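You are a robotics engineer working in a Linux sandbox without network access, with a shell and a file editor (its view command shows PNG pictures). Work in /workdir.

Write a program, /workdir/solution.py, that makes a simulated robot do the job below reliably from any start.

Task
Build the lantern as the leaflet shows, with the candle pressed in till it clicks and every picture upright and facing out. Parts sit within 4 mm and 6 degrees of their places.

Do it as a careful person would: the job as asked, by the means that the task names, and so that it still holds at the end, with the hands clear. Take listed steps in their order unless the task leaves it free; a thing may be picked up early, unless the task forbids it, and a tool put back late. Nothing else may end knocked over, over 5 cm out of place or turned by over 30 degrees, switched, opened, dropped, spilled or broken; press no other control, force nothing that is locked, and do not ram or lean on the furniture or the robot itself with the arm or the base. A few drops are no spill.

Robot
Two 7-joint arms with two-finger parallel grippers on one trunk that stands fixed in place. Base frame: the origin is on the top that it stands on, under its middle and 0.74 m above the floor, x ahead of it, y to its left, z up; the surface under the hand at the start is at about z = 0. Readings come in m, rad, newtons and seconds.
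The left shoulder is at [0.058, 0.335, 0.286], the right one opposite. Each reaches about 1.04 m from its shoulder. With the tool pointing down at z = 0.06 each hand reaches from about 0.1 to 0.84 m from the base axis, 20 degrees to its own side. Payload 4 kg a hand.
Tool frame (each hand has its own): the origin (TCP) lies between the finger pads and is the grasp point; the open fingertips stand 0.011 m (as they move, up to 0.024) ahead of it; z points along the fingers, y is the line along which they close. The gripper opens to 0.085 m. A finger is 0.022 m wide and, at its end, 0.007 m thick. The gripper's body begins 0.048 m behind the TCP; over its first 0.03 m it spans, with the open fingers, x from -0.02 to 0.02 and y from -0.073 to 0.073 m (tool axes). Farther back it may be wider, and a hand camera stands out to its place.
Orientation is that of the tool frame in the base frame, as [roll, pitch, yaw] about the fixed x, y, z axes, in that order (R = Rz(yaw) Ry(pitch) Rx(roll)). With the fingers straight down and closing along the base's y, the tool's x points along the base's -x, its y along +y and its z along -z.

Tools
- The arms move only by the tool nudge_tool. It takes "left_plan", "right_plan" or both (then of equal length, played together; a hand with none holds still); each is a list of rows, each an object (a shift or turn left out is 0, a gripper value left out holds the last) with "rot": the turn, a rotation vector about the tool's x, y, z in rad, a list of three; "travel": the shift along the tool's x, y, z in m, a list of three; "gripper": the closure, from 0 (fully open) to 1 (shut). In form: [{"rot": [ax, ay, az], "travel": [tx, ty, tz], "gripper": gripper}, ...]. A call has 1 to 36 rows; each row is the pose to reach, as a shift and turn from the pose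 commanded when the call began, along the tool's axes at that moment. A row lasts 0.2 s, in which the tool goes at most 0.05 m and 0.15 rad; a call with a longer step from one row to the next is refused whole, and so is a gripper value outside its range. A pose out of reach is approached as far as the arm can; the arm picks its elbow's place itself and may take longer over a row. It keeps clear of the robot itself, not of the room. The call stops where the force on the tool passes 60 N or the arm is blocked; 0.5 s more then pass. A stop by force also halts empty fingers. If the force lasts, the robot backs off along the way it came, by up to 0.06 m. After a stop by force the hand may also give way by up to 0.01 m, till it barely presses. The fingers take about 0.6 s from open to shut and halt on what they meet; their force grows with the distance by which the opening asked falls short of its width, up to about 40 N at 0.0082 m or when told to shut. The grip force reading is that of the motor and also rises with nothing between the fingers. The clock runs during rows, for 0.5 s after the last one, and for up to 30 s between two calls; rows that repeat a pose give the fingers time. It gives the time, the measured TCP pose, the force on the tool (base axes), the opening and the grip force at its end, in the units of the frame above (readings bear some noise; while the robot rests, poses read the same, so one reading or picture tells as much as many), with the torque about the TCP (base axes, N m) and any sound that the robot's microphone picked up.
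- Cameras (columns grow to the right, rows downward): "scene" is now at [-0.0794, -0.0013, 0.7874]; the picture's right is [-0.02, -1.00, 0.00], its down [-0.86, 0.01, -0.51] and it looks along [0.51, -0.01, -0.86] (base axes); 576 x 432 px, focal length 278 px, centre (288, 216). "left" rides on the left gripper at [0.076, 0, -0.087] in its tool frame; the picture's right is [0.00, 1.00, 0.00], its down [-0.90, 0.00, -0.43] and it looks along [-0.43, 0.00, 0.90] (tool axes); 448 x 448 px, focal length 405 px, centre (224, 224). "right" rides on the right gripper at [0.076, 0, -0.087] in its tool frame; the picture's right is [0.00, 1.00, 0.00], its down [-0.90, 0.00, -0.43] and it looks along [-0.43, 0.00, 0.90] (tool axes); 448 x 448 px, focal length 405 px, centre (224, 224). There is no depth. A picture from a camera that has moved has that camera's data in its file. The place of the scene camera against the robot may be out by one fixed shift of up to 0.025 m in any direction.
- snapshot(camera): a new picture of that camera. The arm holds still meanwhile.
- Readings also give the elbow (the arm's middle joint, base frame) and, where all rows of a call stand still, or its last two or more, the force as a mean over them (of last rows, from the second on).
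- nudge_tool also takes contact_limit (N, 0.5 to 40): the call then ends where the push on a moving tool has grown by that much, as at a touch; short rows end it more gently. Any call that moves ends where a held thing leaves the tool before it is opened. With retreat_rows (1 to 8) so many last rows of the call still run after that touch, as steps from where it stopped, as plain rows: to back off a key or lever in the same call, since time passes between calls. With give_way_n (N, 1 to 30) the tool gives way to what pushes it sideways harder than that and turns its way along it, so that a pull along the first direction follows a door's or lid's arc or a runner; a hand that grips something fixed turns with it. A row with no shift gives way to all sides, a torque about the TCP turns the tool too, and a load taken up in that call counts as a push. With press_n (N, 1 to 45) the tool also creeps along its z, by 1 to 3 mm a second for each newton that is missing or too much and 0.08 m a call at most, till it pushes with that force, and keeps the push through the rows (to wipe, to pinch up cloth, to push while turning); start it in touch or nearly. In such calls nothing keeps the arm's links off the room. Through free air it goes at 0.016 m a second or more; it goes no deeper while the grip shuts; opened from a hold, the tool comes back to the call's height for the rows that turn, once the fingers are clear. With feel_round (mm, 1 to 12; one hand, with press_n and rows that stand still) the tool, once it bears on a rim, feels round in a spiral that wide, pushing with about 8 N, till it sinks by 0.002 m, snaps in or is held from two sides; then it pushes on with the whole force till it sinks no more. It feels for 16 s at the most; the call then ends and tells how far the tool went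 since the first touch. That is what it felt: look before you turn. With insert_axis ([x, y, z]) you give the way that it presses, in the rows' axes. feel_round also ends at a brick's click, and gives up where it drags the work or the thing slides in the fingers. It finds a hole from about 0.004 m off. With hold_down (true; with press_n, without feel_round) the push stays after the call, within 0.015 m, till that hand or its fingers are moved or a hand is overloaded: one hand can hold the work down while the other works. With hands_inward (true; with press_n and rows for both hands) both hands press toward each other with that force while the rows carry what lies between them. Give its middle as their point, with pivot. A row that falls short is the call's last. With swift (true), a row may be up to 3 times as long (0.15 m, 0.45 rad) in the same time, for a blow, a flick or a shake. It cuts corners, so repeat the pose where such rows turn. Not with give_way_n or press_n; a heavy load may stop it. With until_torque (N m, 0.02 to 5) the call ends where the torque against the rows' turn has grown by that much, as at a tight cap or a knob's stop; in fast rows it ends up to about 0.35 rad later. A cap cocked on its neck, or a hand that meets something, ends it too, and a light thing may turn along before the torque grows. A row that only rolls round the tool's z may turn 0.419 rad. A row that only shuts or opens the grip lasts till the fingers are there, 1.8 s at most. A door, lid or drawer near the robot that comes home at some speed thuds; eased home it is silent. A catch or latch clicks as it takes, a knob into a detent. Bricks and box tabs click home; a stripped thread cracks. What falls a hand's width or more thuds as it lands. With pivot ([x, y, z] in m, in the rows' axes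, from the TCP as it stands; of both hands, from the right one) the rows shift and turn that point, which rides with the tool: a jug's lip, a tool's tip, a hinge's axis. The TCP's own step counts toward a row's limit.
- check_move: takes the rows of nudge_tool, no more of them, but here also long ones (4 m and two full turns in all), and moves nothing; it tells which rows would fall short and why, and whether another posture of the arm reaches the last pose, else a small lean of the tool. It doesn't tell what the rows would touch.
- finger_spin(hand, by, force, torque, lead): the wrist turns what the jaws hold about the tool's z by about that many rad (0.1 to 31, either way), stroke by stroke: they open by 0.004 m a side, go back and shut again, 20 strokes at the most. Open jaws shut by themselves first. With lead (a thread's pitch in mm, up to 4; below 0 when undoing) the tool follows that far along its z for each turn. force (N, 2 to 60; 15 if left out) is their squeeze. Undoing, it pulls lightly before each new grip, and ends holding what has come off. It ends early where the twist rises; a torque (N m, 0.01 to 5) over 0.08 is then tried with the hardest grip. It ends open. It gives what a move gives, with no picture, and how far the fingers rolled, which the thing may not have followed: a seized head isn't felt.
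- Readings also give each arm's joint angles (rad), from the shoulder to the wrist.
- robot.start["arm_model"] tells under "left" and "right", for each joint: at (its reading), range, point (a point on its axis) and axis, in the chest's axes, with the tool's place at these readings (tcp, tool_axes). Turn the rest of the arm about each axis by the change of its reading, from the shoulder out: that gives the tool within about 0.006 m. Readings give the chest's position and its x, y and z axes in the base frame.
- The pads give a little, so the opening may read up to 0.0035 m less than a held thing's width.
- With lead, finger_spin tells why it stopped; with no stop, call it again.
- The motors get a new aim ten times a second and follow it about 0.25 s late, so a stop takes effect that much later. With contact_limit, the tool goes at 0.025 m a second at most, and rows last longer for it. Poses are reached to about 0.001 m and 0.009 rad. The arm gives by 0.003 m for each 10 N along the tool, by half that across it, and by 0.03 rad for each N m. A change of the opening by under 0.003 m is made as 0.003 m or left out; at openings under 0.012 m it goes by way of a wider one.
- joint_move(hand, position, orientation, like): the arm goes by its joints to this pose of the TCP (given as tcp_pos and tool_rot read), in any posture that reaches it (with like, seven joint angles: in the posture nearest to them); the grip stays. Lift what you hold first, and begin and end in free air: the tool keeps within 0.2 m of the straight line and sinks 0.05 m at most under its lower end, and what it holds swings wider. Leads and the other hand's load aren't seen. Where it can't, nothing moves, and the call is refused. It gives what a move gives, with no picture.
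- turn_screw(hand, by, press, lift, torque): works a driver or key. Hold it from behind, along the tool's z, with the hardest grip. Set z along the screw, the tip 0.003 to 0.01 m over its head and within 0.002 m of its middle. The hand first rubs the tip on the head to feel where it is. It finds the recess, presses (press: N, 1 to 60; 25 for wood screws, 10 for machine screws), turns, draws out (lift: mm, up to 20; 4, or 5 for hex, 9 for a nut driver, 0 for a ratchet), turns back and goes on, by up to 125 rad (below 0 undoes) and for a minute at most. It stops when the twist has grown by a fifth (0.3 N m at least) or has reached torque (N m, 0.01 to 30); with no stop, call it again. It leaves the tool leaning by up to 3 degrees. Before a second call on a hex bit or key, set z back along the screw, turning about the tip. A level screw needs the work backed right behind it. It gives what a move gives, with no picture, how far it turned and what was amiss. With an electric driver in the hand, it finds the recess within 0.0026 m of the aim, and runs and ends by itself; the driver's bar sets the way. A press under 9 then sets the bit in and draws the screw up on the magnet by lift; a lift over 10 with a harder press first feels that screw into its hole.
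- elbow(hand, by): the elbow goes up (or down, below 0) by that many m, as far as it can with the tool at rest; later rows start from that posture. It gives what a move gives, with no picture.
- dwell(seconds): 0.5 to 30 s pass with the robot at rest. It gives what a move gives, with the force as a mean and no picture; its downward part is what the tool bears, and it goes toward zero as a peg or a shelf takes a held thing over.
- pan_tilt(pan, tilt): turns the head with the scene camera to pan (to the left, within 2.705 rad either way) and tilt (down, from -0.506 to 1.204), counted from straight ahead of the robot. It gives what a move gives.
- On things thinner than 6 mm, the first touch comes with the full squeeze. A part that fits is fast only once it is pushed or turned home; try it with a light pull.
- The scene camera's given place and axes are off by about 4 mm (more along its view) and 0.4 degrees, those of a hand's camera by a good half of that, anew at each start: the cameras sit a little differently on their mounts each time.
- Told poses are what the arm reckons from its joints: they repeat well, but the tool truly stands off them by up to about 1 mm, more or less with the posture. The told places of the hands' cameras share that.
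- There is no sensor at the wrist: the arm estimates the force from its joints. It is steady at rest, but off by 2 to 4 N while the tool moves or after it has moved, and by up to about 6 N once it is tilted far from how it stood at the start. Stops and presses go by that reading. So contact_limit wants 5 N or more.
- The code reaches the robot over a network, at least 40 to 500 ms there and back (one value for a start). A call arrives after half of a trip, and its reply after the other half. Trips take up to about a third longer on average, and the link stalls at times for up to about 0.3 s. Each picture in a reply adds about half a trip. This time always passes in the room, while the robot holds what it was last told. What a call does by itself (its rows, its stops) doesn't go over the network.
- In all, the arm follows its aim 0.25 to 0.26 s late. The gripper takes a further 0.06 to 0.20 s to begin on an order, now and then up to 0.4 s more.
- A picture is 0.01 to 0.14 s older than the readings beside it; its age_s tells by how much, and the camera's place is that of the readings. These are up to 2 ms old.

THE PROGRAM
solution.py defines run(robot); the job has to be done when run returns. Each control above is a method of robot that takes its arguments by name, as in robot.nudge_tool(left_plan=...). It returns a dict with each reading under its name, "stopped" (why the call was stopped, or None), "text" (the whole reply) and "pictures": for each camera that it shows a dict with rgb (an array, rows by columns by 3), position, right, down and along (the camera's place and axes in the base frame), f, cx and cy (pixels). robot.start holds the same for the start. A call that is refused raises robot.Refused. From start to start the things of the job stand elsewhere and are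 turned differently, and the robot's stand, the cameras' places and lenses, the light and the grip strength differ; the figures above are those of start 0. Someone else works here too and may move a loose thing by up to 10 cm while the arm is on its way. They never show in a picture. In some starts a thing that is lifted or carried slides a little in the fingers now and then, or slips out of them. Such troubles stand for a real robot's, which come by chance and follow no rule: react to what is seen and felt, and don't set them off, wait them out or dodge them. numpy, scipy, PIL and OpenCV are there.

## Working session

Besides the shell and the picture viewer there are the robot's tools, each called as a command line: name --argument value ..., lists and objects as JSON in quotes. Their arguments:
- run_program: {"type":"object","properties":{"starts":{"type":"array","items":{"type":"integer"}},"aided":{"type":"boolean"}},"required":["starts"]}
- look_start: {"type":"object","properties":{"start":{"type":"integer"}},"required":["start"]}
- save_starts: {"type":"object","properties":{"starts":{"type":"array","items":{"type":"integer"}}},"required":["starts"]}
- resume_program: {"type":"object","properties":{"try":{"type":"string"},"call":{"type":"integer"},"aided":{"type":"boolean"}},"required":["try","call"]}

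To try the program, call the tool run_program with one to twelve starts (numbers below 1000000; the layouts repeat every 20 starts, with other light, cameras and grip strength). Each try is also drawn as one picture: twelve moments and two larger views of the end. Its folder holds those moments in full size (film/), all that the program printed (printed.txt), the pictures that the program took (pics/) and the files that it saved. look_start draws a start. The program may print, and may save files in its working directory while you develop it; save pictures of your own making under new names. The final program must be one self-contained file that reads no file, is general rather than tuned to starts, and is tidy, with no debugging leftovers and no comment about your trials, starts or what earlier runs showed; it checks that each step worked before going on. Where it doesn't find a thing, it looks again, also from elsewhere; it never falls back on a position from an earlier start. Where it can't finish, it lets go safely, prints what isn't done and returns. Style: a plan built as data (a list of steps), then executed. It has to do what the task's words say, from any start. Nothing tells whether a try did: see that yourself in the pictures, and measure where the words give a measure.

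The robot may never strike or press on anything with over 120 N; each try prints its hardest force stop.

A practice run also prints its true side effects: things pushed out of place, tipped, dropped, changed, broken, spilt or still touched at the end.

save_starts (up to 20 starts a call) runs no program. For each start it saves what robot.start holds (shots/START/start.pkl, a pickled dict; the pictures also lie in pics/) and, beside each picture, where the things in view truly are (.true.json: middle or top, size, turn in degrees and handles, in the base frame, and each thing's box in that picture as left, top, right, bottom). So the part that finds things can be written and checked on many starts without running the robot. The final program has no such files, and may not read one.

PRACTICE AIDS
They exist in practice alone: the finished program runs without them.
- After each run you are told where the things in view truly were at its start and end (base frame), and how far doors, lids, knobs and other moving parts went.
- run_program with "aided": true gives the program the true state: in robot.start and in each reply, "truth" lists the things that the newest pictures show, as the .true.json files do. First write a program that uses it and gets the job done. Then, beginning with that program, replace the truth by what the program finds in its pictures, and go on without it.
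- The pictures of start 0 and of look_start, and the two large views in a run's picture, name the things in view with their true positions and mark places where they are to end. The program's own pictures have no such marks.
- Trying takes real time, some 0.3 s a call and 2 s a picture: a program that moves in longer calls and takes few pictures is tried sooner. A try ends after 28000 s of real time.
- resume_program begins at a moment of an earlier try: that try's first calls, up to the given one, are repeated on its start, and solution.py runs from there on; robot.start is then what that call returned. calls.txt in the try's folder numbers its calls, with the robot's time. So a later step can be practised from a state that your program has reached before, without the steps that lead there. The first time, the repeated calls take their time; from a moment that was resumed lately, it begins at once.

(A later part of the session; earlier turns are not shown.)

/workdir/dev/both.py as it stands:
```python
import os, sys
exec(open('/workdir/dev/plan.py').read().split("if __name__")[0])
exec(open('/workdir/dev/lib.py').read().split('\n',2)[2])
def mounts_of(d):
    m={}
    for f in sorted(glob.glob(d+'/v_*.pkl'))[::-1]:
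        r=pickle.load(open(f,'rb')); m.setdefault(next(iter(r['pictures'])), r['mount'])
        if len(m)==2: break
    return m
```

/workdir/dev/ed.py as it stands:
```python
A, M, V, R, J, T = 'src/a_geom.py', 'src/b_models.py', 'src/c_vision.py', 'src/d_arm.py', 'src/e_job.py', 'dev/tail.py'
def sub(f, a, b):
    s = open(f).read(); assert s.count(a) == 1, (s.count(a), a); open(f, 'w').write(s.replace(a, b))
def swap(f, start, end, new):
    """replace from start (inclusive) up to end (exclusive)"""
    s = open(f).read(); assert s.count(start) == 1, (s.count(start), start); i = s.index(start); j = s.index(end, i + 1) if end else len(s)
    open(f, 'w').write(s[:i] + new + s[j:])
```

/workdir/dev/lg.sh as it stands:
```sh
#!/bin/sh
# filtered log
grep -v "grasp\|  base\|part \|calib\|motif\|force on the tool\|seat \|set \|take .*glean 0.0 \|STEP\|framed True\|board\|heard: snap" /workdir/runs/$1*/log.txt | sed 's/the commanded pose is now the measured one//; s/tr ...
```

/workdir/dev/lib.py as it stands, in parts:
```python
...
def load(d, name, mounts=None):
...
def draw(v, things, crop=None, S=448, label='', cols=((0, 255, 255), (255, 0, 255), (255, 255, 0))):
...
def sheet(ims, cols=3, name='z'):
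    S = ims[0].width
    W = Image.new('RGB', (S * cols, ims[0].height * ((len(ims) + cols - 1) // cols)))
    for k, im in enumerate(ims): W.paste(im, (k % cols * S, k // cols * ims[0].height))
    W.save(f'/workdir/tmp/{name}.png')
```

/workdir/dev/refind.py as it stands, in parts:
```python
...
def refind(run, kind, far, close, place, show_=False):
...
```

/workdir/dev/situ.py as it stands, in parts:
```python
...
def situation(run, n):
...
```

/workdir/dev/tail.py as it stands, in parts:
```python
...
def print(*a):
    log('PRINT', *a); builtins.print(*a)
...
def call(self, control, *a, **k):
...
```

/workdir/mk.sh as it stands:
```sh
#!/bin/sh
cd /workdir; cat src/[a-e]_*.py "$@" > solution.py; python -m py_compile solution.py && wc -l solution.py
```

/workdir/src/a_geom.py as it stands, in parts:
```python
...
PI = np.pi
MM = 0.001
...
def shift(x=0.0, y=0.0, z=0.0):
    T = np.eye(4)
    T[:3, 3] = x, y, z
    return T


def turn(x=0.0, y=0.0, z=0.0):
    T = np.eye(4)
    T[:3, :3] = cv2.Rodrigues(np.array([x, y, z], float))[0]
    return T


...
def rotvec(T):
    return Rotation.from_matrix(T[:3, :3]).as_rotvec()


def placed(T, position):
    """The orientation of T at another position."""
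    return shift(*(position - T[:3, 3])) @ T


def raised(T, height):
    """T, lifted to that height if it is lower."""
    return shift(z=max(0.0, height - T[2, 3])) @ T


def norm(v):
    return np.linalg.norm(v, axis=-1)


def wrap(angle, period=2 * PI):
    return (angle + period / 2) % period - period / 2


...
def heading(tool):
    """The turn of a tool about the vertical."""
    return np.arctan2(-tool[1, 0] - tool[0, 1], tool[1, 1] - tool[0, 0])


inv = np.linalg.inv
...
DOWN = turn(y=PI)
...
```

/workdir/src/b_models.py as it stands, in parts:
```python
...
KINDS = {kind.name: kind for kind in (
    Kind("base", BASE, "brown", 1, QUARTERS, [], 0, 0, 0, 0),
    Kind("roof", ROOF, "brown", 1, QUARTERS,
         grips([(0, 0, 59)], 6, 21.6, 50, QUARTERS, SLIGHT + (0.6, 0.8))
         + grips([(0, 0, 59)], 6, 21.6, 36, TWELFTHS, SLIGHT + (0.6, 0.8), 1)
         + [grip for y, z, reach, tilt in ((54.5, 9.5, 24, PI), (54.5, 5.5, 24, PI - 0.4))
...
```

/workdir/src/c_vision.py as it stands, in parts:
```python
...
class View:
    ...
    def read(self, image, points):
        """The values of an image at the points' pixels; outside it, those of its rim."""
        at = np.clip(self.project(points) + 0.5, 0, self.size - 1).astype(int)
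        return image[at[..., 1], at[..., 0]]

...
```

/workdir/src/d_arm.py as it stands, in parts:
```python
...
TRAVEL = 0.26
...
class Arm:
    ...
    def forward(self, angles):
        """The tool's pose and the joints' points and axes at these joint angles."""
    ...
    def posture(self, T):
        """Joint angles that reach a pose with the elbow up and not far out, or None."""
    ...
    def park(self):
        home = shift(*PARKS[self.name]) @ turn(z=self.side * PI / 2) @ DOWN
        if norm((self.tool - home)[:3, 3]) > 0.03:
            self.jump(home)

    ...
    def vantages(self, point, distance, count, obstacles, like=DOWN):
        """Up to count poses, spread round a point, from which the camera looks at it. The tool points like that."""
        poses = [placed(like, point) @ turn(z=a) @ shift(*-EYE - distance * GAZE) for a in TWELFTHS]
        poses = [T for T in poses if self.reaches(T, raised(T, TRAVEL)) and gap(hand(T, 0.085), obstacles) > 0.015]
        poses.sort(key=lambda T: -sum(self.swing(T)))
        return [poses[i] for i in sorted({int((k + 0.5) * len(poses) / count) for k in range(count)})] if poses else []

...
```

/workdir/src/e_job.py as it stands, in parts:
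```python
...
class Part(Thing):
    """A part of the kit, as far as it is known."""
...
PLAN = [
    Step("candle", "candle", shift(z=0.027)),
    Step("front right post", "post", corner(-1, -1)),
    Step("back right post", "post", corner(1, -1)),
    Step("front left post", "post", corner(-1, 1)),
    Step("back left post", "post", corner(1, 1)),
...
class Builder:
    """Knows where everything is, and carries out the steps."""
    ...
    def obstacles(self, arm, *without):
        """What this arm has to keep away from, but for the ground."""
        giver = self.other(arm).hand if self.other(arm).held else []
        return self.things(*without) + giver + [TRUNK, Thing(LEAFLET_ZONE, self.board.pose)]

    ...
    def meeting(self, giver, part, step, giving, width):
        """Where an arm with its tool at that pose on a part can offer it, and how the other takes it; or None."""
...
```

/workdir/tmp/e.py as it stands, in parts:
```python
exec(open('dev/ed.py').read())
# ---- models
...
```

```bash
cd /workdir; for s in 30 31 32; do echo == $s; sh dev/lg.sh 019_start$s 175 | grep -v "polish .* 3 0.[789]" | sed 's/ r\[[^]]*\] up/ up/' | head -42; done
```

```text
== 30
 433.6 nudge_tool None ['heard: thud']
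 436.3 DROP panel row 12 at [ 387. -160.4 222.1] 0.0
 436.3 PRINT back panel: the panel slipped out of the right hand.
 491.5 found panel 055 0.79 [ 374.7 -156.5 18.6] up [ 0.08 -1. 0.03] x [-0.27 0.01 0.96] True | t-e [ 0.9 -0.6 -0.1] tilt 89 yaw -175.0 69
 491.5 choose left pass cost 2.07 [10.7 0. 44. ] r[-0. -1.571 -0. ] w 0.075 3
 538.4 take panel left 056 0.79 head 1.65 lean 0.28 glean 1.57 w 0.0743 40.6 [ 375.6 -157.4 19.2] r[ 1.117 -1.358 1.481] | t-e [-0.2 0.2 -0.3] tilt 89 yaw -175.0
 566.9 polish 060 4 0.76 [ 0.2 -0.1 0.6] r[-0.008 0.005 -0.01 ]
 605.5 polish 064 4 0.78 [ 0.3 -0.2 -0.4] r[-0. 0.002 0.002]
 818.3 take panel right 091 0.76 head 1.57 lean 0.12 glean 0.12 w 0.0029 35.8 [ 263.8 -374.4 8.2] r[ 0.016 -0.007 3.139] | t-e [ 0.8 -0.4 -0.2] tilt 0 yaw -90.0
 824.6 nudge_tool None ['heard: thud']
 827.3 DROP panel row 1 at [ 272.9 -289.7 221.1] 0.0
 827.3 PRINT front panel: the panel slipped out of the right hand.
 879.1 found panel 098 0.79 [ 230.8 -380.8 19.9] up [ 0.31 0.95 -0. ] x [ 0.26 -0.09 -0.96] False | t-e [ 0.6 -0.1 0.3] tilt 90 yaw -18.0 67
 879.1 choose left pass cost 2.34 [-13. 0. 47.3] r[0. 1.821 0. ] w 0.075 8
 929.2 take panel left 099 0.94 head 1.22 lean 0.38 glean 1.32 w 0.0743 40.2 [ 232.2 -381.7 20.1] r[-1.131 1.167 0.766] | t-e [-0.6 0.8 -0.1] tilt 90 yaw -18.0
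 931.0 nudge_tool stopped in row 3 (left hand): the held thing left the tool; []
 931.0 PRINT front panel: the left arm fell short: stopped in row 3 (left hand): the held thing left the tool; .
 932.9 nudge_tool stopped in row 1 (left hand): the held thing left the tool; []
 932.9 PRINT While clearing the hands, the panel slipped out of the left hand.
 981.4 found panel 105 0.79 [ 233. -379.6 19.9] up [ 0.3 0.95 -0. ] x [ 0.27 -0.09 -0.96] False | t-e [ 0.8 -0.4 0.3] tilt 90 yaw -17.0 69
 981.4 choose left pass cost 2.64 [-13. 0. 35.3] r[ 2.481 -0. 1.927] w 0.075 14
1049.6 SHORT left hand out of reach, approached as far as the arm can: row 1 (row 1: the arm can't take that pose from this posture; short by 0.0 m and 0.07 rad)
1050.9 PRINT front panel: the fingers missed the panel.
1111.8 found panel 112 0.85 [ 280. -401.4 20.3] up [ 0. 1. -0.] x [-0.28 -0. -0.96] False | t-e [ 0.9 -0.6 -0.2] tilt 90 yaw 0.0 86
1111.8 choose right pass cost 2.07 [-10.7 0. 44. ] r[0. 1.571 0. ] w 0.075 1
1144.7 PRINT front panel: the fingers missed the panel.
1193.5 found panel 119 0.81 [ 264.7 -399.8 23. ] up [-0.02 1. 0. ] x [-0. 0. -1.] False | t-e [ 1. -0.2 1. ] tilt 90 yaw 1.0 55
1193.5 choose right pass cost 2.63 [-14.3 0. 36.2] r[0. 1.071 0. ] w 0.075 6
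1231.3 take panel right 120 0.96 head 1.59 lean 0.5 glean 2.07 w 0.0743 40.7 [ 265.2 -399.8 23.3] r[-1.221 1.205 1.222] | t-e [ 0.5 -0.2 0.7] tilt 90 yaw 1.0
1245.2 joint_move stopped (left hand): the arm was blocked (forearm on something outside); the commanded pose is now the measure []
1247.0 joint_move stopped (left hand): the arm was blocked (forearm on something outside); the commanded pose is now the measure []
1249.9 joint_move stopped (left hand): the arm was blocked (forearm on something outside); the commanded pose is now the measure []
1253.0 joint_move stopped (left hand): the arm was blocked (forearm on something outside); the commanded pose is now the measure []
1253.0 polish 120 0 0.0 [4. 0. 0.] r[-0. 0. 0.]
1256.3 PRINT front panel: the hands could not pass the panel over.
1277.0 PUT DOWN
1332.6 found panel 126 0.87 [ 329.3 -296.1 9.6] up [-0. 1. -0.] x [-0. 0. 1.] False | t-e [0.9 0.1 0.6] tilt 90 yaw 0.0 60
1332.6 choose right pass cost 2.07 [10.7 0. 44. ] r[-0. -1.571 -0. ] w 0.075 1
1370.0 take panel right 127 0.75 head -1.57 lean 0.0 glean 1.57 w 0.0743 40.9 [ 329. -295.9 9.5] r[-1.211 -1.217 -1.205] | t-e [ 1.1 -0.1 0.8] tilt 90 yaw 0.0
1373.9 nudge_tool stopped in row 5 (right hand): the held thing left the tool; []
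1373.9 PRINT front panel: the panel slipped out of the right hand.
1375.5 PRINT Stopped: front panel failed 6 times. Not done: front panel, roof.
== 31
 253.8 take post left 027 0.87 head -3.13 lean 0.12 glean 0.12 w 0.0161 31.9 [224.9 225.8 7.9] r[ 0.002 -0.002 -3.136] | t-e [ 0.2 -0.9 0.4] tilt 0 yaw -90.0
 344.9 take post left 037 0.87 head -3.14 lean 0.25 glean 0.25 w 0.0161 31.6 [224.6 300.8 8. ] r[ 0.001 -0.002 -1.568] | t-e [ 0.5 -0.8 0.3] tilt 0 yaw -90.0
 436.4 take panel right 048 0.78 head -1.57 lean 0.12 glean 0.12 w 0.0029 26.9 [ 215.9 -199.9 8.3] r[ 0.056 -0. 3.139] | t-e [-0.5 -0.1 -0.3] tilt 2 yaw -90.0
 442.4 nudge_tool None ['heard: thud']
 445.2 DROP panel row 3 at [ 243.4 -127.7 222.1] 0.0
 445.2 PRINT left panel: the panel slipped out of the right hand.
 495.0 found panel 055 0.88 [ 245.1 -143.3 9.6] up [ 0.9 -0.43 0. ] x [-0. 0. 1.] True | t-e [-0.8 1.3 0.3] tilt 90 yaw -116.0 64
 495.0 choose right pass cost 2.07 [10.7 0. 44. ] r[-0. -1.571 -0. ] w 0.075 2
 527.7 take panel right 056 0.75 head 2.7 lean 0.01 glean 1.57 w 0.0744 31.5 [ 244.9 -143.1 9.1] r[ 1.971 -0.447 1.975] | t-e [-0.6 1.1 0.8] tilt 90 yaw -116.0
 561.8 polish 060 4 0.77 [0.9 0. 0.5] r[ 0.003 -0.006 0.001]
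 641.1 nudge_tool None ['heard: thud']
 643.8 DROP panel row 4 at [ 318.1 -212.9 222.7] 0.0
 643.8 PRINT right panel: the panel slipped out of the right hand.
 694.0 found panel 074 0.81 [ 314.6 -232.5 31.8] up [ 0.89 0.4 -0.21] x [ 0.23 -0.01 0.97] True | t-e [-0.9 1.1 0.4] tilt 103 yaw -67.0 63
 694.0 choose right pass cost 2.34 [13. 0. 40.7] r[ 0. -1.321 0. ] w 0.075 2
 727.7 take panel right 075 0.93 head -2.75 lean 0.1 glean 1.82 w 0.0744 31.7 [ 314.7 -232.5 32.1] r[-2.2 -0.355 -1.728] | t-e [-1. 1. 0.5] tilt 103 yaw -67.0
 758.1 polish 079 4 0.75 [-0.7 -0.9 1.2] r[ 0.002 0.032 -0.018]
 848.8 take panel left 086 0.78 head 1.58 lean 0.12 glean 0.12 w 0.0032 26.9 [ 212.5 -324.5 8.2] r[-0.053 0.001 -3.141] | t-e [ 1. -0.4 -0.1] tilt 0 yaw -90.0
 857.7 dwell None ['heard: thud']
 859.0 DROP panel row 9 at [242.8 -39.1 271.9] 0.0
 859.0 PRINT front panel: the panel slipped out of the left hand.
 928.5 polish 097 3 0.13 [-0.5 7.5 0.2] r[ 0.091 -0.002 0.017]
 928.5 polish 097 3 0.34 [ 6.7 -4.7 2.9] r[ 0.012 -0.044 -0.004]
 964.7 polish 100 3 0.35 [-2. -3.9 4.8] r[0.07 0.001 0.059]
 964.7 polish 100 3 0.3 [-3. 4.7 -0.1] r[-0.035 0.034 -0.011]
1010.6 polish 102 2 0.4 [-0.5 2.6 16.6] r[ 0.084 -0.002 0.016]
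1037.8 polish 104 2 0.38 [-13.9 33.8 29.7] r[1.192 0.164 0.105]
1101.6 polish 110 3 0.22 [-4. 10.6 44.9] r[ 1.662 -0.021 0.073]
1101.6 found panel 110 0.81 [335. 269.8 22.5] up [ 0.68 -0.73 0.01] x [0.26 0.25 0.93] True | t-e [ 0. -0.5 0.1] tilt 90 yaw -137.0 238
1143.4 REFUSED joint_move was refused: it found no way there; nothing moved [0.3649538636518122, 0.23752655012635218, 0.26]
1143.4 REFUSED joint_move was refused: it found no way there; nothing moved [0.3649538636518122, 0.23752655012635218, 0.26]
1151.3 SHORT right hand out of reach, approached as far as the arm can: row 8 (row 8: the arm would meet the other arm; short by 0.029 m and 0.052 rad)
1151.3 PRINT front panel: the right arm fell short: out of reach.
1200.7 found panel 116 0.84 [335. 269.7 22.9] up [ 0.68 -0.73 0. ] x [0.27 0.25 0.93] True | t-e [ 0.1 -0.5 -0. ] tilt 90 yaw -137.0 57
1242.0 REFUSED joint_move was refused: it found no way there; nothing moved [0.36493946268407934, 0.23746880114286273, 0.26]
1242.0 REFUSED joint_move was refused: it found no way there; nothing moved [0.36493946268407934, 0.23746880114286273, 0.26]
1249.9 SHORT right hand out of reach, approached as far as the arm can: row 8 (row 8: the arm would meet the other arm; short by 0.029 m and 0.052 rad)
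1249.9 PRINT front panel: the right arm fell short: out of reach.
1299.1 found panel 122 0.82 [335.1 269.7 22.7] up [ 0.68 -0.73 0. ] x [0.26 0.25 0.93] True | t-e [-0. -0.5 0.2] tilt 90 yaw -137.0 55
1338.6 REFUSED joint_move was refused: it found no way there; nothing moved [0.36500550086895955, 0.2374924049518519, 0.26]
1338.6 REFUSED joint_move was refused: it found no way there; nothing moved [0.36500550086895955, 0.2374924049518519, 0.26]
1346.4 SHORT right hand out of reach, approached as far as the arm can: row 8 (row 8: the arm would meet the other arm; short by 0.029 m and 0.052 rad)
== 32
 551.0 take panel right 068 0.81 head 1.56 lean 0.14 glean 0.12 w 0.0027 22.7 [ 265.1 -373.8 8.1] r[ 0.055 -0.013 3.138] | t-e [ 0.4 -0.8 -0.1] tilt 2 yaw -90.0
 616.4 DROP roof row 8 at [352.8 -53.4 208.6] 0.0
 616.4 PRINT roof: the roof slipped out of the left hand.
 666.4 found roof 081 0.9 [320.4 12. 59.1] up [-0.04 0.71 -0.7 ] x [ 0.04 -0.7 -0.71] True | t-e [-0.1 0.2 0.4] tilt 134 yaw -177.0 55
 666.4 choose left pass cost 2.25 [ -9.3 -54.5 -16.6] r[ 0.624 -0. 3.079] w 0.003 1
 692.0 take roof left 082 0.95 head -1.51 lean 0.39 glean 2.74 w 0.0042 24.4 [320. 12.6 59.1] r[-1.812 1.711 0.757] | t-e [ 0.4 -0.5 0.4] tilt 134 yaw -177.0
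 693.3 PRINT roof: the hands could not pass the roof over.
 713.8 PUT DOWN
 770.4 found roof 088 0.86 [395.7 86. 58.8] up [-0.3 0.65 -0.7 ] x [0.91 0.42 0. ] True | t-e [-0.6 0.4 0.7] tilt 134 yaw -155.0 60
 770.4 choose left pass cost 2.25 [ 54.5 -9.3 -16.6] r[-0.314 0.314 1.548] w 0.003 2
 800.2 take roof left 089 0.93 head 2.01 lean 0.39 glean 2.74 w 0.0042 23.9 [389.8 86.5 59.1] r[-2.303 -0.515 0.216] | t-e [ 5.4 -0. 0.4] tilt 134 yaw -155.0
 830.6 polish 093 4 0.66 [ 3.1 -0.1 4. ] r[-0.032 0.043 -0.011]
 877.9 PRINT The lantern is built.
 888.4 real 959
```

```bash
cd /workdir; awk '$2>1228 && $2<1258' runs/019_start30/calls.txt; awk '$2>1362 && $2<1376' runs/019_start30/calls.txt; ls runs/019_start30/film; grep -h "blocked" runs/0*/log.txt | cut -c1-130 | sort -k2 | uniq -c -f1 | head; python - <<'EOF'
import re
exec(open('/workdir/dev/refind.py').read().split("if __name__ == '__main__':\n    refind")[0])
b,L=situation('019_start30','120'); K=KINDS['panel']
part=Part(K.shape,b.P('265.2 -399.8 23.3','-1.221 1.205 1.222'),'white',K,oriented=False)
b.loose=[p for p in b.loose if p.kind is not K]+[part]
g=min(K.grips,key=lambda g:norm(g.pose[:3,3]-np.array([-14.3,0,36.2])*MM)+norm(rotvec(g.pose)-[0,1.071,0]))
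pose,c=b.meeting(b.arms[0],part,PLAN[8],g.pose,0.075)
print(pose@g.pose, pose@c.grip.pose)
part.pose=pose; l=b.arms[1]
for T in l.vantages(part.middle,0.25,4,b.obstacles(l),pose@c.grip.pose):
    a=l.posture(raised(T,TRAVEL)); print(np.round(T[:3,3]*1000), np.round(T[:3,2],2), a.round(2), np.round(l.forward(a)[1][[3,5]]*1000).tolist())
EOF
```

```text
463 1229.3 s nudge_tool
464 1231.3 s nudge_tool
465 1232.8 s nudge_tool
466 1235.7 s nudge_tool
467 1239.9 s joint_move
468 1241.8 s nudge_tool
469 1245.2 s joint_move
470 1247.0 s joint_move
471 1249.9 s joint_move
472 1253.0 s joint_move
473 1256.3 s joint_move
500 1363.5 s nudge_tool
501 1364.0 s snapshot
502 1365.7 s nudge_tool
503 1368.3 s nudge_tool
504 1370.0 s nudge_tool
505 1371.5 s nudge_tool
506 1373.9 s nudge_tool
507 1375.5 s nudge_tool
00_0s.png
01_42s.png
02_71s.png
03_127s.png
04_220s.png
05_313s.png
06_396s.png
07_567s.png
08_792s.png
09_1066s.png
10_1189s.png
11_1380s.png
      4 1245.2     joint_move stopped (left hand): the arm was blocked (forearm on something outside); the commanded pose is now the measu
      1  302.6     nudge_tool stopped in row 5 (left hand): the arm was blocked (forearm on something outside); the commanded pose is now 
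[[-0.    -1.    -0.     0.38 ]
 [-0.512 -0.     0.859  0.05 ]
 [-0.859  0.    -0.512  0.22 ]
 [ 0.     0.     0.     1.   ]] [[ 1.     0.    -0.     0.38 ]
 [ 0.    -0.508 -0.861  0.093]
 [-0.     0.861 -0.508  0.229]
 [ 0.     0.     0.     1.   ]]
[396. 170. 306.] [-0.   -0.86 -0.51] [-0.31  0.32 -0.    2.04 -0.99  1.39  1.87] [[182.0, 375.0, 686.0], [396.0, 436.0, 463.0]]
[412. 184. 282.] [-0.   -0.86 -0.51] [-0.33  0.4  -0.    2.02 -0.98  1.38  0.87] [[211.0, 388.0, 674.0], [411.0, 450.0, 439.0]]
[380. 200. 255.] [-0.   -0.86 -0.51] [-0.41  0.4  -0.    2.12 -0.95  1.35 -0.58] [[209.0, 400.0, 673.0], [380.0, 466.0, 417.0]]
[353. 192. 269.] [-0.   -0.86 -0.51] [-0.42  0.34 -0.    2.19 -0.94  1.35 -1.62] [[185.0, 391.0, 683.0], [353.0, 458.0, 426.0]]
```

```bash
cd /workdir; cat > dev/x_room.py <<'EOF'

def run(robot):
    b = Builder(robot)
    for arm in b.arms: arm.park()
    for pan, tilt in ((0.6, 0.35), (1.2, 0.35), (-0.6, 0.35), (0.0, 0.3)):
        b.link.call("pan_tilt", pan=pan, tilt=tilt); b.link.call("snapshot", camera="scene")
EOF
./mk.sh dev/x_room.py
```

```text
1483 solution.py
```

run_program --starts '[30]' --aided true

```text
start 30: the program ran to its end; ended at 19 s after 10 calls; force stops 0; side effects: none; picture: runs/020_start30/film.png
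truly, at the start (base frame, m): grooved post middle [0.275, 0.175, 0.062], turned -90.0 degrees; grooved post middle [0.275, 0.25, 0.062], turned -90.0 degrees; grooved post middle [0.395, 0.175, 0.062], turned -90.0 degrees; grooved post middle [0.395, 0.25, 0.062], turned -90.0 degrees; picture panel middle [0.267, -0.25, 0.052], turned -90.0 degrees; picture panel middle [0.267, -0.375, 0.052], turned -90.0 degrees; picture panel middle [0.397, -0.25, 0.052], turned -90.0 degrees; picture panel middle [0.397, -0.375, 0.052], turned -90.0 degrees; lantern roof middle [0.415, 0.07, 0.042], turned -90.0 degrees; electric candle middle [0.26, 0.05, 0.035], turned -90.0 degrees; lantern leaflet middle [0.625, -0.09, 0.133], turned -90.0 degrees; lantern base middle [0.335, -0.09, 0.025], turned -90.0 degrees; lantern kit board middle [0.345, -0.09, 0.013], turned -90.0 degrees
truly, at the end (base frame, m): grooved post middle [0.395, 0.175, 0.062], turned -90.0 degrees; grooved post middle [0.395, 0.25, 0.062], turned -90.0 degrees; lantern roof middle [0.415, 0.07, 0.042], turned -90.0 degrees; lantern base middle [0.335, -0.09, 0.025], turned -90.0 degrees
```

```bash
cd /workdir; python -c "
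from PIL import Image; import glob
fs=sorted(glob.glob('runs/020_start30/pics/*scene.png'))[1:]
W=Image.new('RGB',(576*2,432*2))
for i,f in enumerate(fs): W.paste(Image.open(f),(576*(i%2),432*(i//2))); print(open(f[:-3]+'json').read())
W.save('tmp/z.png')"
```

```text
{"position": [-0.0627, 0.0665, 0.8584], "right": [0.5643, -0.8255, 0.0], "down": [-0.2828, -0.1933, -0.9395], "along": [0.7756, 0.5302, -0.3425], "f": 282.9, "cx": 288.0, "cy": 216.0, "age_s": 0.088}
{"position": [-0.1172, 0.1098, 0.8584], "right": [0.9318, -0.3629, 0.0], "down": [-0.1243, -0.3192, -0.9395], "along": [0.3409, 0.8755, -0.3425], "f": 282.9, "cx": 288.0, "cy": 216.0, "age_s": 0.094}
{"position": [-0.0627, -0.0664, 0.8584], "right": [-0.5643, -0.8255, 0.0], "down": [-0.2828, 0.1933, -0.9395], "along": [0.7756, -0.5302, -0.3425], "f": 282.9, "cx": 288.0, "cy": 216.0, "age_s": 0.108}
{"position": [-0.0415, -0.0001, 0.8645], "right": [-0.0006, -1.0, 0.0], "down": [-0.2941, 0.0002, -0.9558], "along": [0.9558, -0.0006, -0.2941], "f": 282.9, "cx": 288.0, "cy": 216.0, "age_s": 0.088}
```

View /workdir/tmp/z.png

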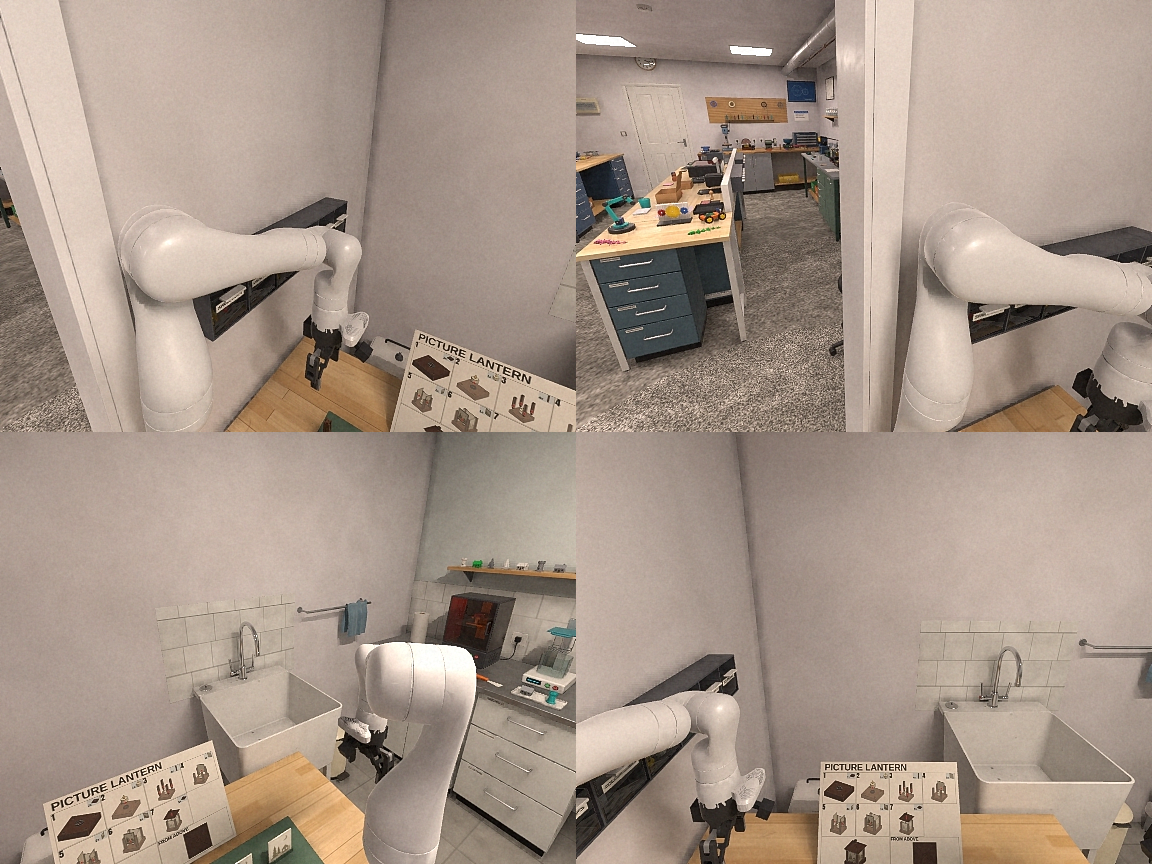

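```bash
cd /workdir; cat > dev/x_edge.py <<'EOF'

def run(robot):
    S = dict(r=robot.start)
    def tool():
        r = S['r']; return shift(*r['right_tcp_pos']) @ turn(*Rotation.from_euler('xyz', r['right_tool_rot']).as_rotvec())
    S['aim'] = tool()
    def go(T, n, **k):
        M = inv(S['aim']) @ T
        rows = [dict(travel=(M[:3, 3] * i / n).tolist(), rot=(rotvec(M) * i / n).tolist()) for i in range(1, n + 1)]
        S['r'] = robot.nudge_tool(right_plan=rows, **k); S['aim'] = tool() if S['r']['stopped'] else T
        return S['r']['stopped']
    def grip(w):
        S['r'] = robot.nudge_tool(right_plan=[dict(gripper=float(1 - w / 0.085))]); return S['r']['right_grip_width'], S['r']['right_grasp_force'], S['r']['right_wrist_force'][2]
    for reach, w in TRIALS:
        go(placed(S['aim'], S['aim'][:3, 3] * [1, 1, 0] + [0, 0, 0.09]), 5); grip(0.084)
        t = min([o for o in robot.snapshot(camera='right')['truth'] if 'panel' in o['name']], key=lambda o: norm(np.array(o['centre']) - tool()[:3, 3]))
        if t['centre'][2] > 0.0105: print('not flat', t['centre']); break
        h = np.radians(t['yaw']) - PI / 2; h0 = heading(S['aim']); h = h0 + wrap(h - h0, PI)
        T = shift(*t['centre'][:2], 0.0095 + reach * MM) @ turn(z=h) @ DOWN
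        go(shift(z=0.02) @ T, 14); go(T, 6); f0 = S['r']['right_wrist_force'][2]
        g = grip(w * MM); z = tool()[2, 3]; out = []
        for goal, n in ((shift(z=0.028) @ T, 3), (shift(z=0.06) @ T, 2), (shift(z=0.06) @ T @ turn(y=0.6), 5), (shift(z=0.06) @ T, 5), (shift(z=0.03) @ T, 2)):
            s = go(goal, n); out.append(round(S['r']['right_grip_width'] * 1000, 1))
            if s or out[-1] < 73: break
        else:
            S['r'] = robot.dwell(seconds=10); out.append(round(S['r']['right_grip_width'] * 1000, 1))
            u = min([o for o in robot.snapshot(camera='right')['truth'] if 'panel' in o['name']], key=lambda o: norm(np.array(o['centre']) - tool()[:3, 3]))
            out.append((round(1000 * (tool()[2, 3] - u['centre'][2]), 1).item(), u['tilt']))
            go(shift(z=0.002) @ T, 4)
        print(reach, w, 'f0', f0, g, round(z * 1000, 1), out, 'LOST' if s else 'ok')
        grip(0.084)
TRIALS = [(r, w) for r in (10.7, 9.0, 12.0, 7.5) for w in (0, 73.5, 71)] + [(10.7, 0), (10.7, 73.5)] * 2
EOF
./mk.sh dev/x_edge.py
```

```text
1509 solution.py
```

resume_program --try "019_start30" --call 502 --aided true

```text
start 30: the program ran to its end; ended at 1733 s after 172 calls; force stops 1, the hardest at 60 N; side effects: none; picture: runs/021_start30/film.png
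truly, at the start (base frame, m): grooved post middle [0.275, 0.175, 0.062], turned -90.0 degrees; grooved post middle [0.275, 0.25, 0.062], turned -90.0 degrees; grooved post middle [0.395, 0.175, 0.062], turned -90.0 degrees; grooved post middle [0.395, 0.25, 0.062], turned -90.0 degrees; picture panel middle [0.267, -0.25, 0.052], turned -90.0 degrees; picture panel middle [0.267, -0.375, 0.052], turned -90.0 degrees; picture panel middle [0.397, -0.25, 0.052], turned -90.0 degrees; picture panel middle [0.397, -0.375, 0.052], turned -90.0 degrees; lantern roof middle [0.415, 0.07, 0.042], turned -90.0 degrees; electric candle middle [0.26, 0.05, 0.035], turned -90.0 degrees; lantern leaflet middle [0.625, -0.09, 0.133], turned -90.0 degrees; lantern base middle [0.335, -0.09, 0.025], turned -90.0 degrees; lantern kit board middle [0.345, -0.09, 0.013], turned -90.0 degrees
truly, at the end (base frame, m): grooved post middle [0.239, -0.123, 0.07], turned -95.0 degrees; grooved post middle [0.248, -0.04, 0.07], turned 174.0 degrees; grooved post middle [0.323, -0.132, 0.07], turned 84.0 degrees; grooved post middle [0.331, -0.048, 0.07], turned 174.0 degrees; picture panel middle [0.289, -0.044, 0.078], turned 174.0 degrees; picture panel middle [0.286, -0.245, 0.01], turned -7.0 degrees; picture panel middle [0.327, -0.089, 0.078], turned 85.0 degrees; picture panel middle [0.282, -0.128, 0.078], turned -5.0 degrees; lantern roof middle [0.381, 0.065, 0.042], turned -96.0 degrees; electric candle middle [0.285, -0.086, 0.061], turned -50.0 degrees; lantern kit board middle [0.295, -0.087, 0.013], turned -96.0 degrees; lantern base middle [0.285, -0.086, 0.025], turned -96.0 degrees; lantern leaflet middle [0.625, -0.09, 0.133], turned -90.0 degrees
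10.7 0 f0 0.8 (0.0743, 40.8, 8.5) 22.9 [74.3, 74.3, 0.0] LOST
10.7 73.5 f0 17.3 (0.0772, 6.9, 13.9) 25.7 [73.3, 73.3, 73.3, 73.3, 73.3, 73.3, (39.9, 90)] ok
10.7 71 f0 17.8 (0.0752, 8.4, 14.2) 26.4 [71.6] ok
9.0 0 f0 19.7 (0.0, 12.7, 43.5) 33.8 [0.4] LOST
9.0 73.5 f0 17.7 (0.0779, 8.9, 17.6) 25.0 [74.0, 74.0, 74.0, 74.0, 74.0, 74.0, (38.4, 90)] ok
9.0 71 f0 21.7 (0.0756, 15.8, 24.1) 30.9 [70.7] ok
12.0 0 f0 16.4 (0.0412, 0.6, -1.1) 41.4 [40.9] ok
12.0 73.5 f0 0.3 (0.0733, 0.1, 0.5) 40.6 [73.3, 73.3, 73.3, 73.3, 73.3, 73.3, (60.2, 90)] ok
12.0 71 f0 1.3 (0.0713, 0.0, 1.3) 40.6 [71.3] ok
7.5 0 f0 0.9 (0.0104, 40.9, 4.1) 38.7 [10.1] ok
7.5 73.5 f0 0.8 (0.0733, 0.0, 0.7) 34.0 [73.3, 73.3, 73.3, 73.3, 73.3, 73.3, (54.1, 90)] ok
7.5 71 f0 0.1 (0.0713, 0.2, 0.1) 34.1 [71.3] ok
10.7 0 f0 0.5 (0.0101, 40.3, 8.6) 41.3 [10.1] ok
10.7 73.5 f0 0.9 (0.0736, 0.1, 0.9) 35.6 [73.6, 73.6, 73.6, 73.6, 73.6, 73.6, (55.5, 90)] ok
10.7 0 f0 1.4 (0.0104, 41.0, 4.5) 38.3 [10.1] ok
10.7 73.5 f0 1.4 (0.074, 0.0, 1.4) 34.4 [74.0, 74.0, 74.0, 74.0, 74.0, 74.0, (56.3, 90)] ok
```

```bash
cd /workdir; python - <<'EOF'
exec(open('dev/ed.py').read())
swap('dev/x_edge.py', "        go(shift(z=0.02) @ T, 14)", None, '''        go(shift(z=0.02) @ T, 14)
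        if go(T, 6, contact_limit=9) and tool()[2, 3] > T[2, 3] + 0.002: print('blocked'); break
        S['aim'] = placed(T, tool()[:3, 3] * [0, 0, 1] + T[:3, 3] * [1, 1, 0]) if S['r']['stopped'] else T
        g = grip(w * MM); z = tool()[2, 3]; out = []
        go(shift(z=0.012) @ T, 2)
        for i in range(7):
            u = min([o for o in robot.snapshot(camera='right')['truth'] if 'panel' in o['name']], key=lambda o: norm(np.array(o['centre']) - tool()[:3, 3]))
            out.append(round(1000 * (tool()[2, 3] - u['centre'][2]), 1).item())
            if u['centre'][2] < 0.012: break
            if i % 2: S['r'] = robot.dwell(seconds=10)
            else:
                go(shift(z=0.012) @ T @ shift(z=reach * MM) @ turn(y=0.15) @ shift(z=-reach * MM), 1); go(shift(z=0.012) @ T, 1)
        else: go(shift(z=0.001) @ T, 2)
        print(reach, w, g, round(z * 1000, 1), out)
        grip(0.084)
TRIALS = [(10.7, 73), (10.7, 71), (10.7, 0), (9, 73), (9, 71), (9, 0), (12, 73), (12, 71), (12, 0), (10.7, 67), (10.7, 73), (10.7, 0)]
''')
EOF
./mk.sh dev/x_edge.py
```

```text
1512 solution.py
```

resume_program --try "019_start30" --call 502 --aided true

```text
start 30: the program ran to its end; ended at 2077 s after 314 calls; force stops 0; side effects: none; picture: runs/022_start30/film.png
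truly, at the start (base frame, m): grooved post middle [0.275, 0.175, 0.062], turned -90.0 degrees; grooved post middle [0.275, 0.25, 0.062], turned -90.0 degrees; grooved post middle [0.395, 0.175, 0.062], turned -90.0 degrees; grooved post middle [0.395, 0.25, 0.062], turned -90.0 degrees; picture panel middle [0.267, -0.25, 0.052], turned -90.0 degrees; picture panel middle [0.267, -0.375, 0.052], turned -90.0 degrees; picture panel middle [0.397, -0.25, 0.052], turned -90.0 degrees; picture panel middle [0.397, -0.375, 0.052], turned -90.0 degrees; lantern roof middle [0.415, 0.07, 0.042], turned -90.0 degrees; electric candle middle [0.26, 0.05, 0.035], turned -90.0 degrees; lantern leaflet middle [0.625, -0.09, 0.133], turned -90.0 degrees; lantern base middle [0.335, -0.09, 0.025], turned -90.0 degrees; lantern kit board middle [0.345, -0.09, 0.013], turned -90.0 degrees
truly, at the end (base frame, m): grooved post middle [0.293, -0.132, 0.07], turned -90.0 degrees; grooved post middle [0.293, -0.048, 0.07], turned -180.0 degrees; grooved post middle [0.377, -0.132, 0.07], turned 90.0 degrees; grooved post middle [0.377, -0.048, 0.07], turned 180.0 degrees; picture panel middle [0.334, -0.048, 0.078], turned -180.0 degrees; picture panel middle [0.332, -0.252, 0.01], turned -1.0 degrees; picture panel middle [0.377, -0.09, 0.078], turned 90.0 degrees; picture panel middle [0.335, -0.132, 0.078], turned 0.0 degrees; lantern roof middle [0.415, 0.07, 0.042], turned -90.0 degrees; electric candle middle [0.335, -0.09, 0.061], turned -45.0 degrees; lantern base middle [0.335, -0.09, 0.025], turned -90.0 degrees; lantern kit board middle [0.345, -0.09, 0.013], turned -90.0 degrees; lantern leaflet middle [0.625, -0.09, 0.133], turned -90.0 degrees
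10.7 73 (0.0743, 17.7, 8.8) 22.8 [13.0, 13.7, 12.7, 13.7, 13.7, 13.3, 13.2]
10.7 71 (0.0743, 19.7, 9.1) 22.7 [13.0, 14.1, 14.0, 13.8, 13.7, 14.0, 13.9]
10.7 0 (0.0743, 39.0, 6.9) 23.2 [13.0, 13.4, 13.3, 13.3, 13.2, 13.2, 13.5]
9 73 (0.0743, 14.7, 10.2) 23.0 [12.9, 14.2, 13.9, 13.0, 13.8, 13.7, 13.5]
9 71 (0.0743, 18.8, 11.3) 22.9 [14.0, 13.8, 13.7, 13.3, 13.2, 13.3, 13.2]
9 0 (0.0743, 40.3, 12.4) 22.8 [13.8, 13.3, 13.2, 13.3, 13.2, 14.0, 13.9]
12 73 (0.0743, 18.1, 3.0) 22.6 [13.6, 13.7, 13.6, 13.2, 13.1, 13.5, 13.3]
12 71 (0.0743, 19.7, 4.6) 22.9 [13.1, 13.9, 12.7, 13.6, 13.3, 13.4, 13.2]
12 0 (0.0743, 41.2, 3.5) 23.0 [14.0, 13.5, 13.4, 13.7, 13.4, 13.4, 13.3]
10.7 67 (0.0743, 36.0, 6.3) 22.9 [13.3, 14.1, 14.0, 23.8]
10.7 73 (0.0749, 17.9, 4.9) 22.8 [13.3, 13.0, 12.9, 13.3, 13.2, 13.8, 13.7]
10.7 0 (0.0743, 41.1, 3.0) 23.1 [13.7, 13.9, 13.8, 13.7, 13.5, 14.1, 13.9]
```

```bash
cd /workdir; grep -h -B3 "blocked" runs/01[56]*/log.txt | grep -v "grasp\|base" | cut -c1-220 | head -24; echo; for s in 28 30; do grep "grasp" runs/019_start$s/log.txt | sed 's/.* d \[//; s/\].*//' | awk '{ if ($3>1.5||$3<-1.5) printf "%s ", $3 }'; echo; done; python - <<'EOF'
import re
exec(open('/workdir/dev/refind.py').read().split("if __name__ == '__main__':\n    refind")[0])
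ims=[draw(load('/workdir/runs/019_start27',n),[],None,400,n) for n in ('065','066','067')]
ims.append(Image.open('/workdir/runs/019_start27/film/'+sorted(os.listdir('/workdir/runs/019_start27/film'))[8]).resize((533,400)).crop((66,0,466,400)))
sheet(ims,4)
EOF
```

```text
 178.4 found candle 023 0.83 [203.6  92.   26.9] r[ 0.571 -1.484  0.577] up [-0.74 -0.67  0.01] x [0.01 0.01 1.  ] True | true-est [-0.3  0.5 -0.2] tilt 90 yaw -48.0 39
 203.4 take candle left 024 [0.74, 0.74] head 0.74 lean 0.01  w 0.0376 44.7 [203.4  92.   27.3] r[ 0.572 -1.488  0.575] | true-est [-0.1  0.4 -0.4] tilt 90 yaw -48.0
 286.6 PRINT candle: the hands could not pass the candle over.
 302.6     nudge_tool stopped in row 5 (left hand): the arm was blocked (forearm on something outside); the commanded pose is now th []

2. 
```

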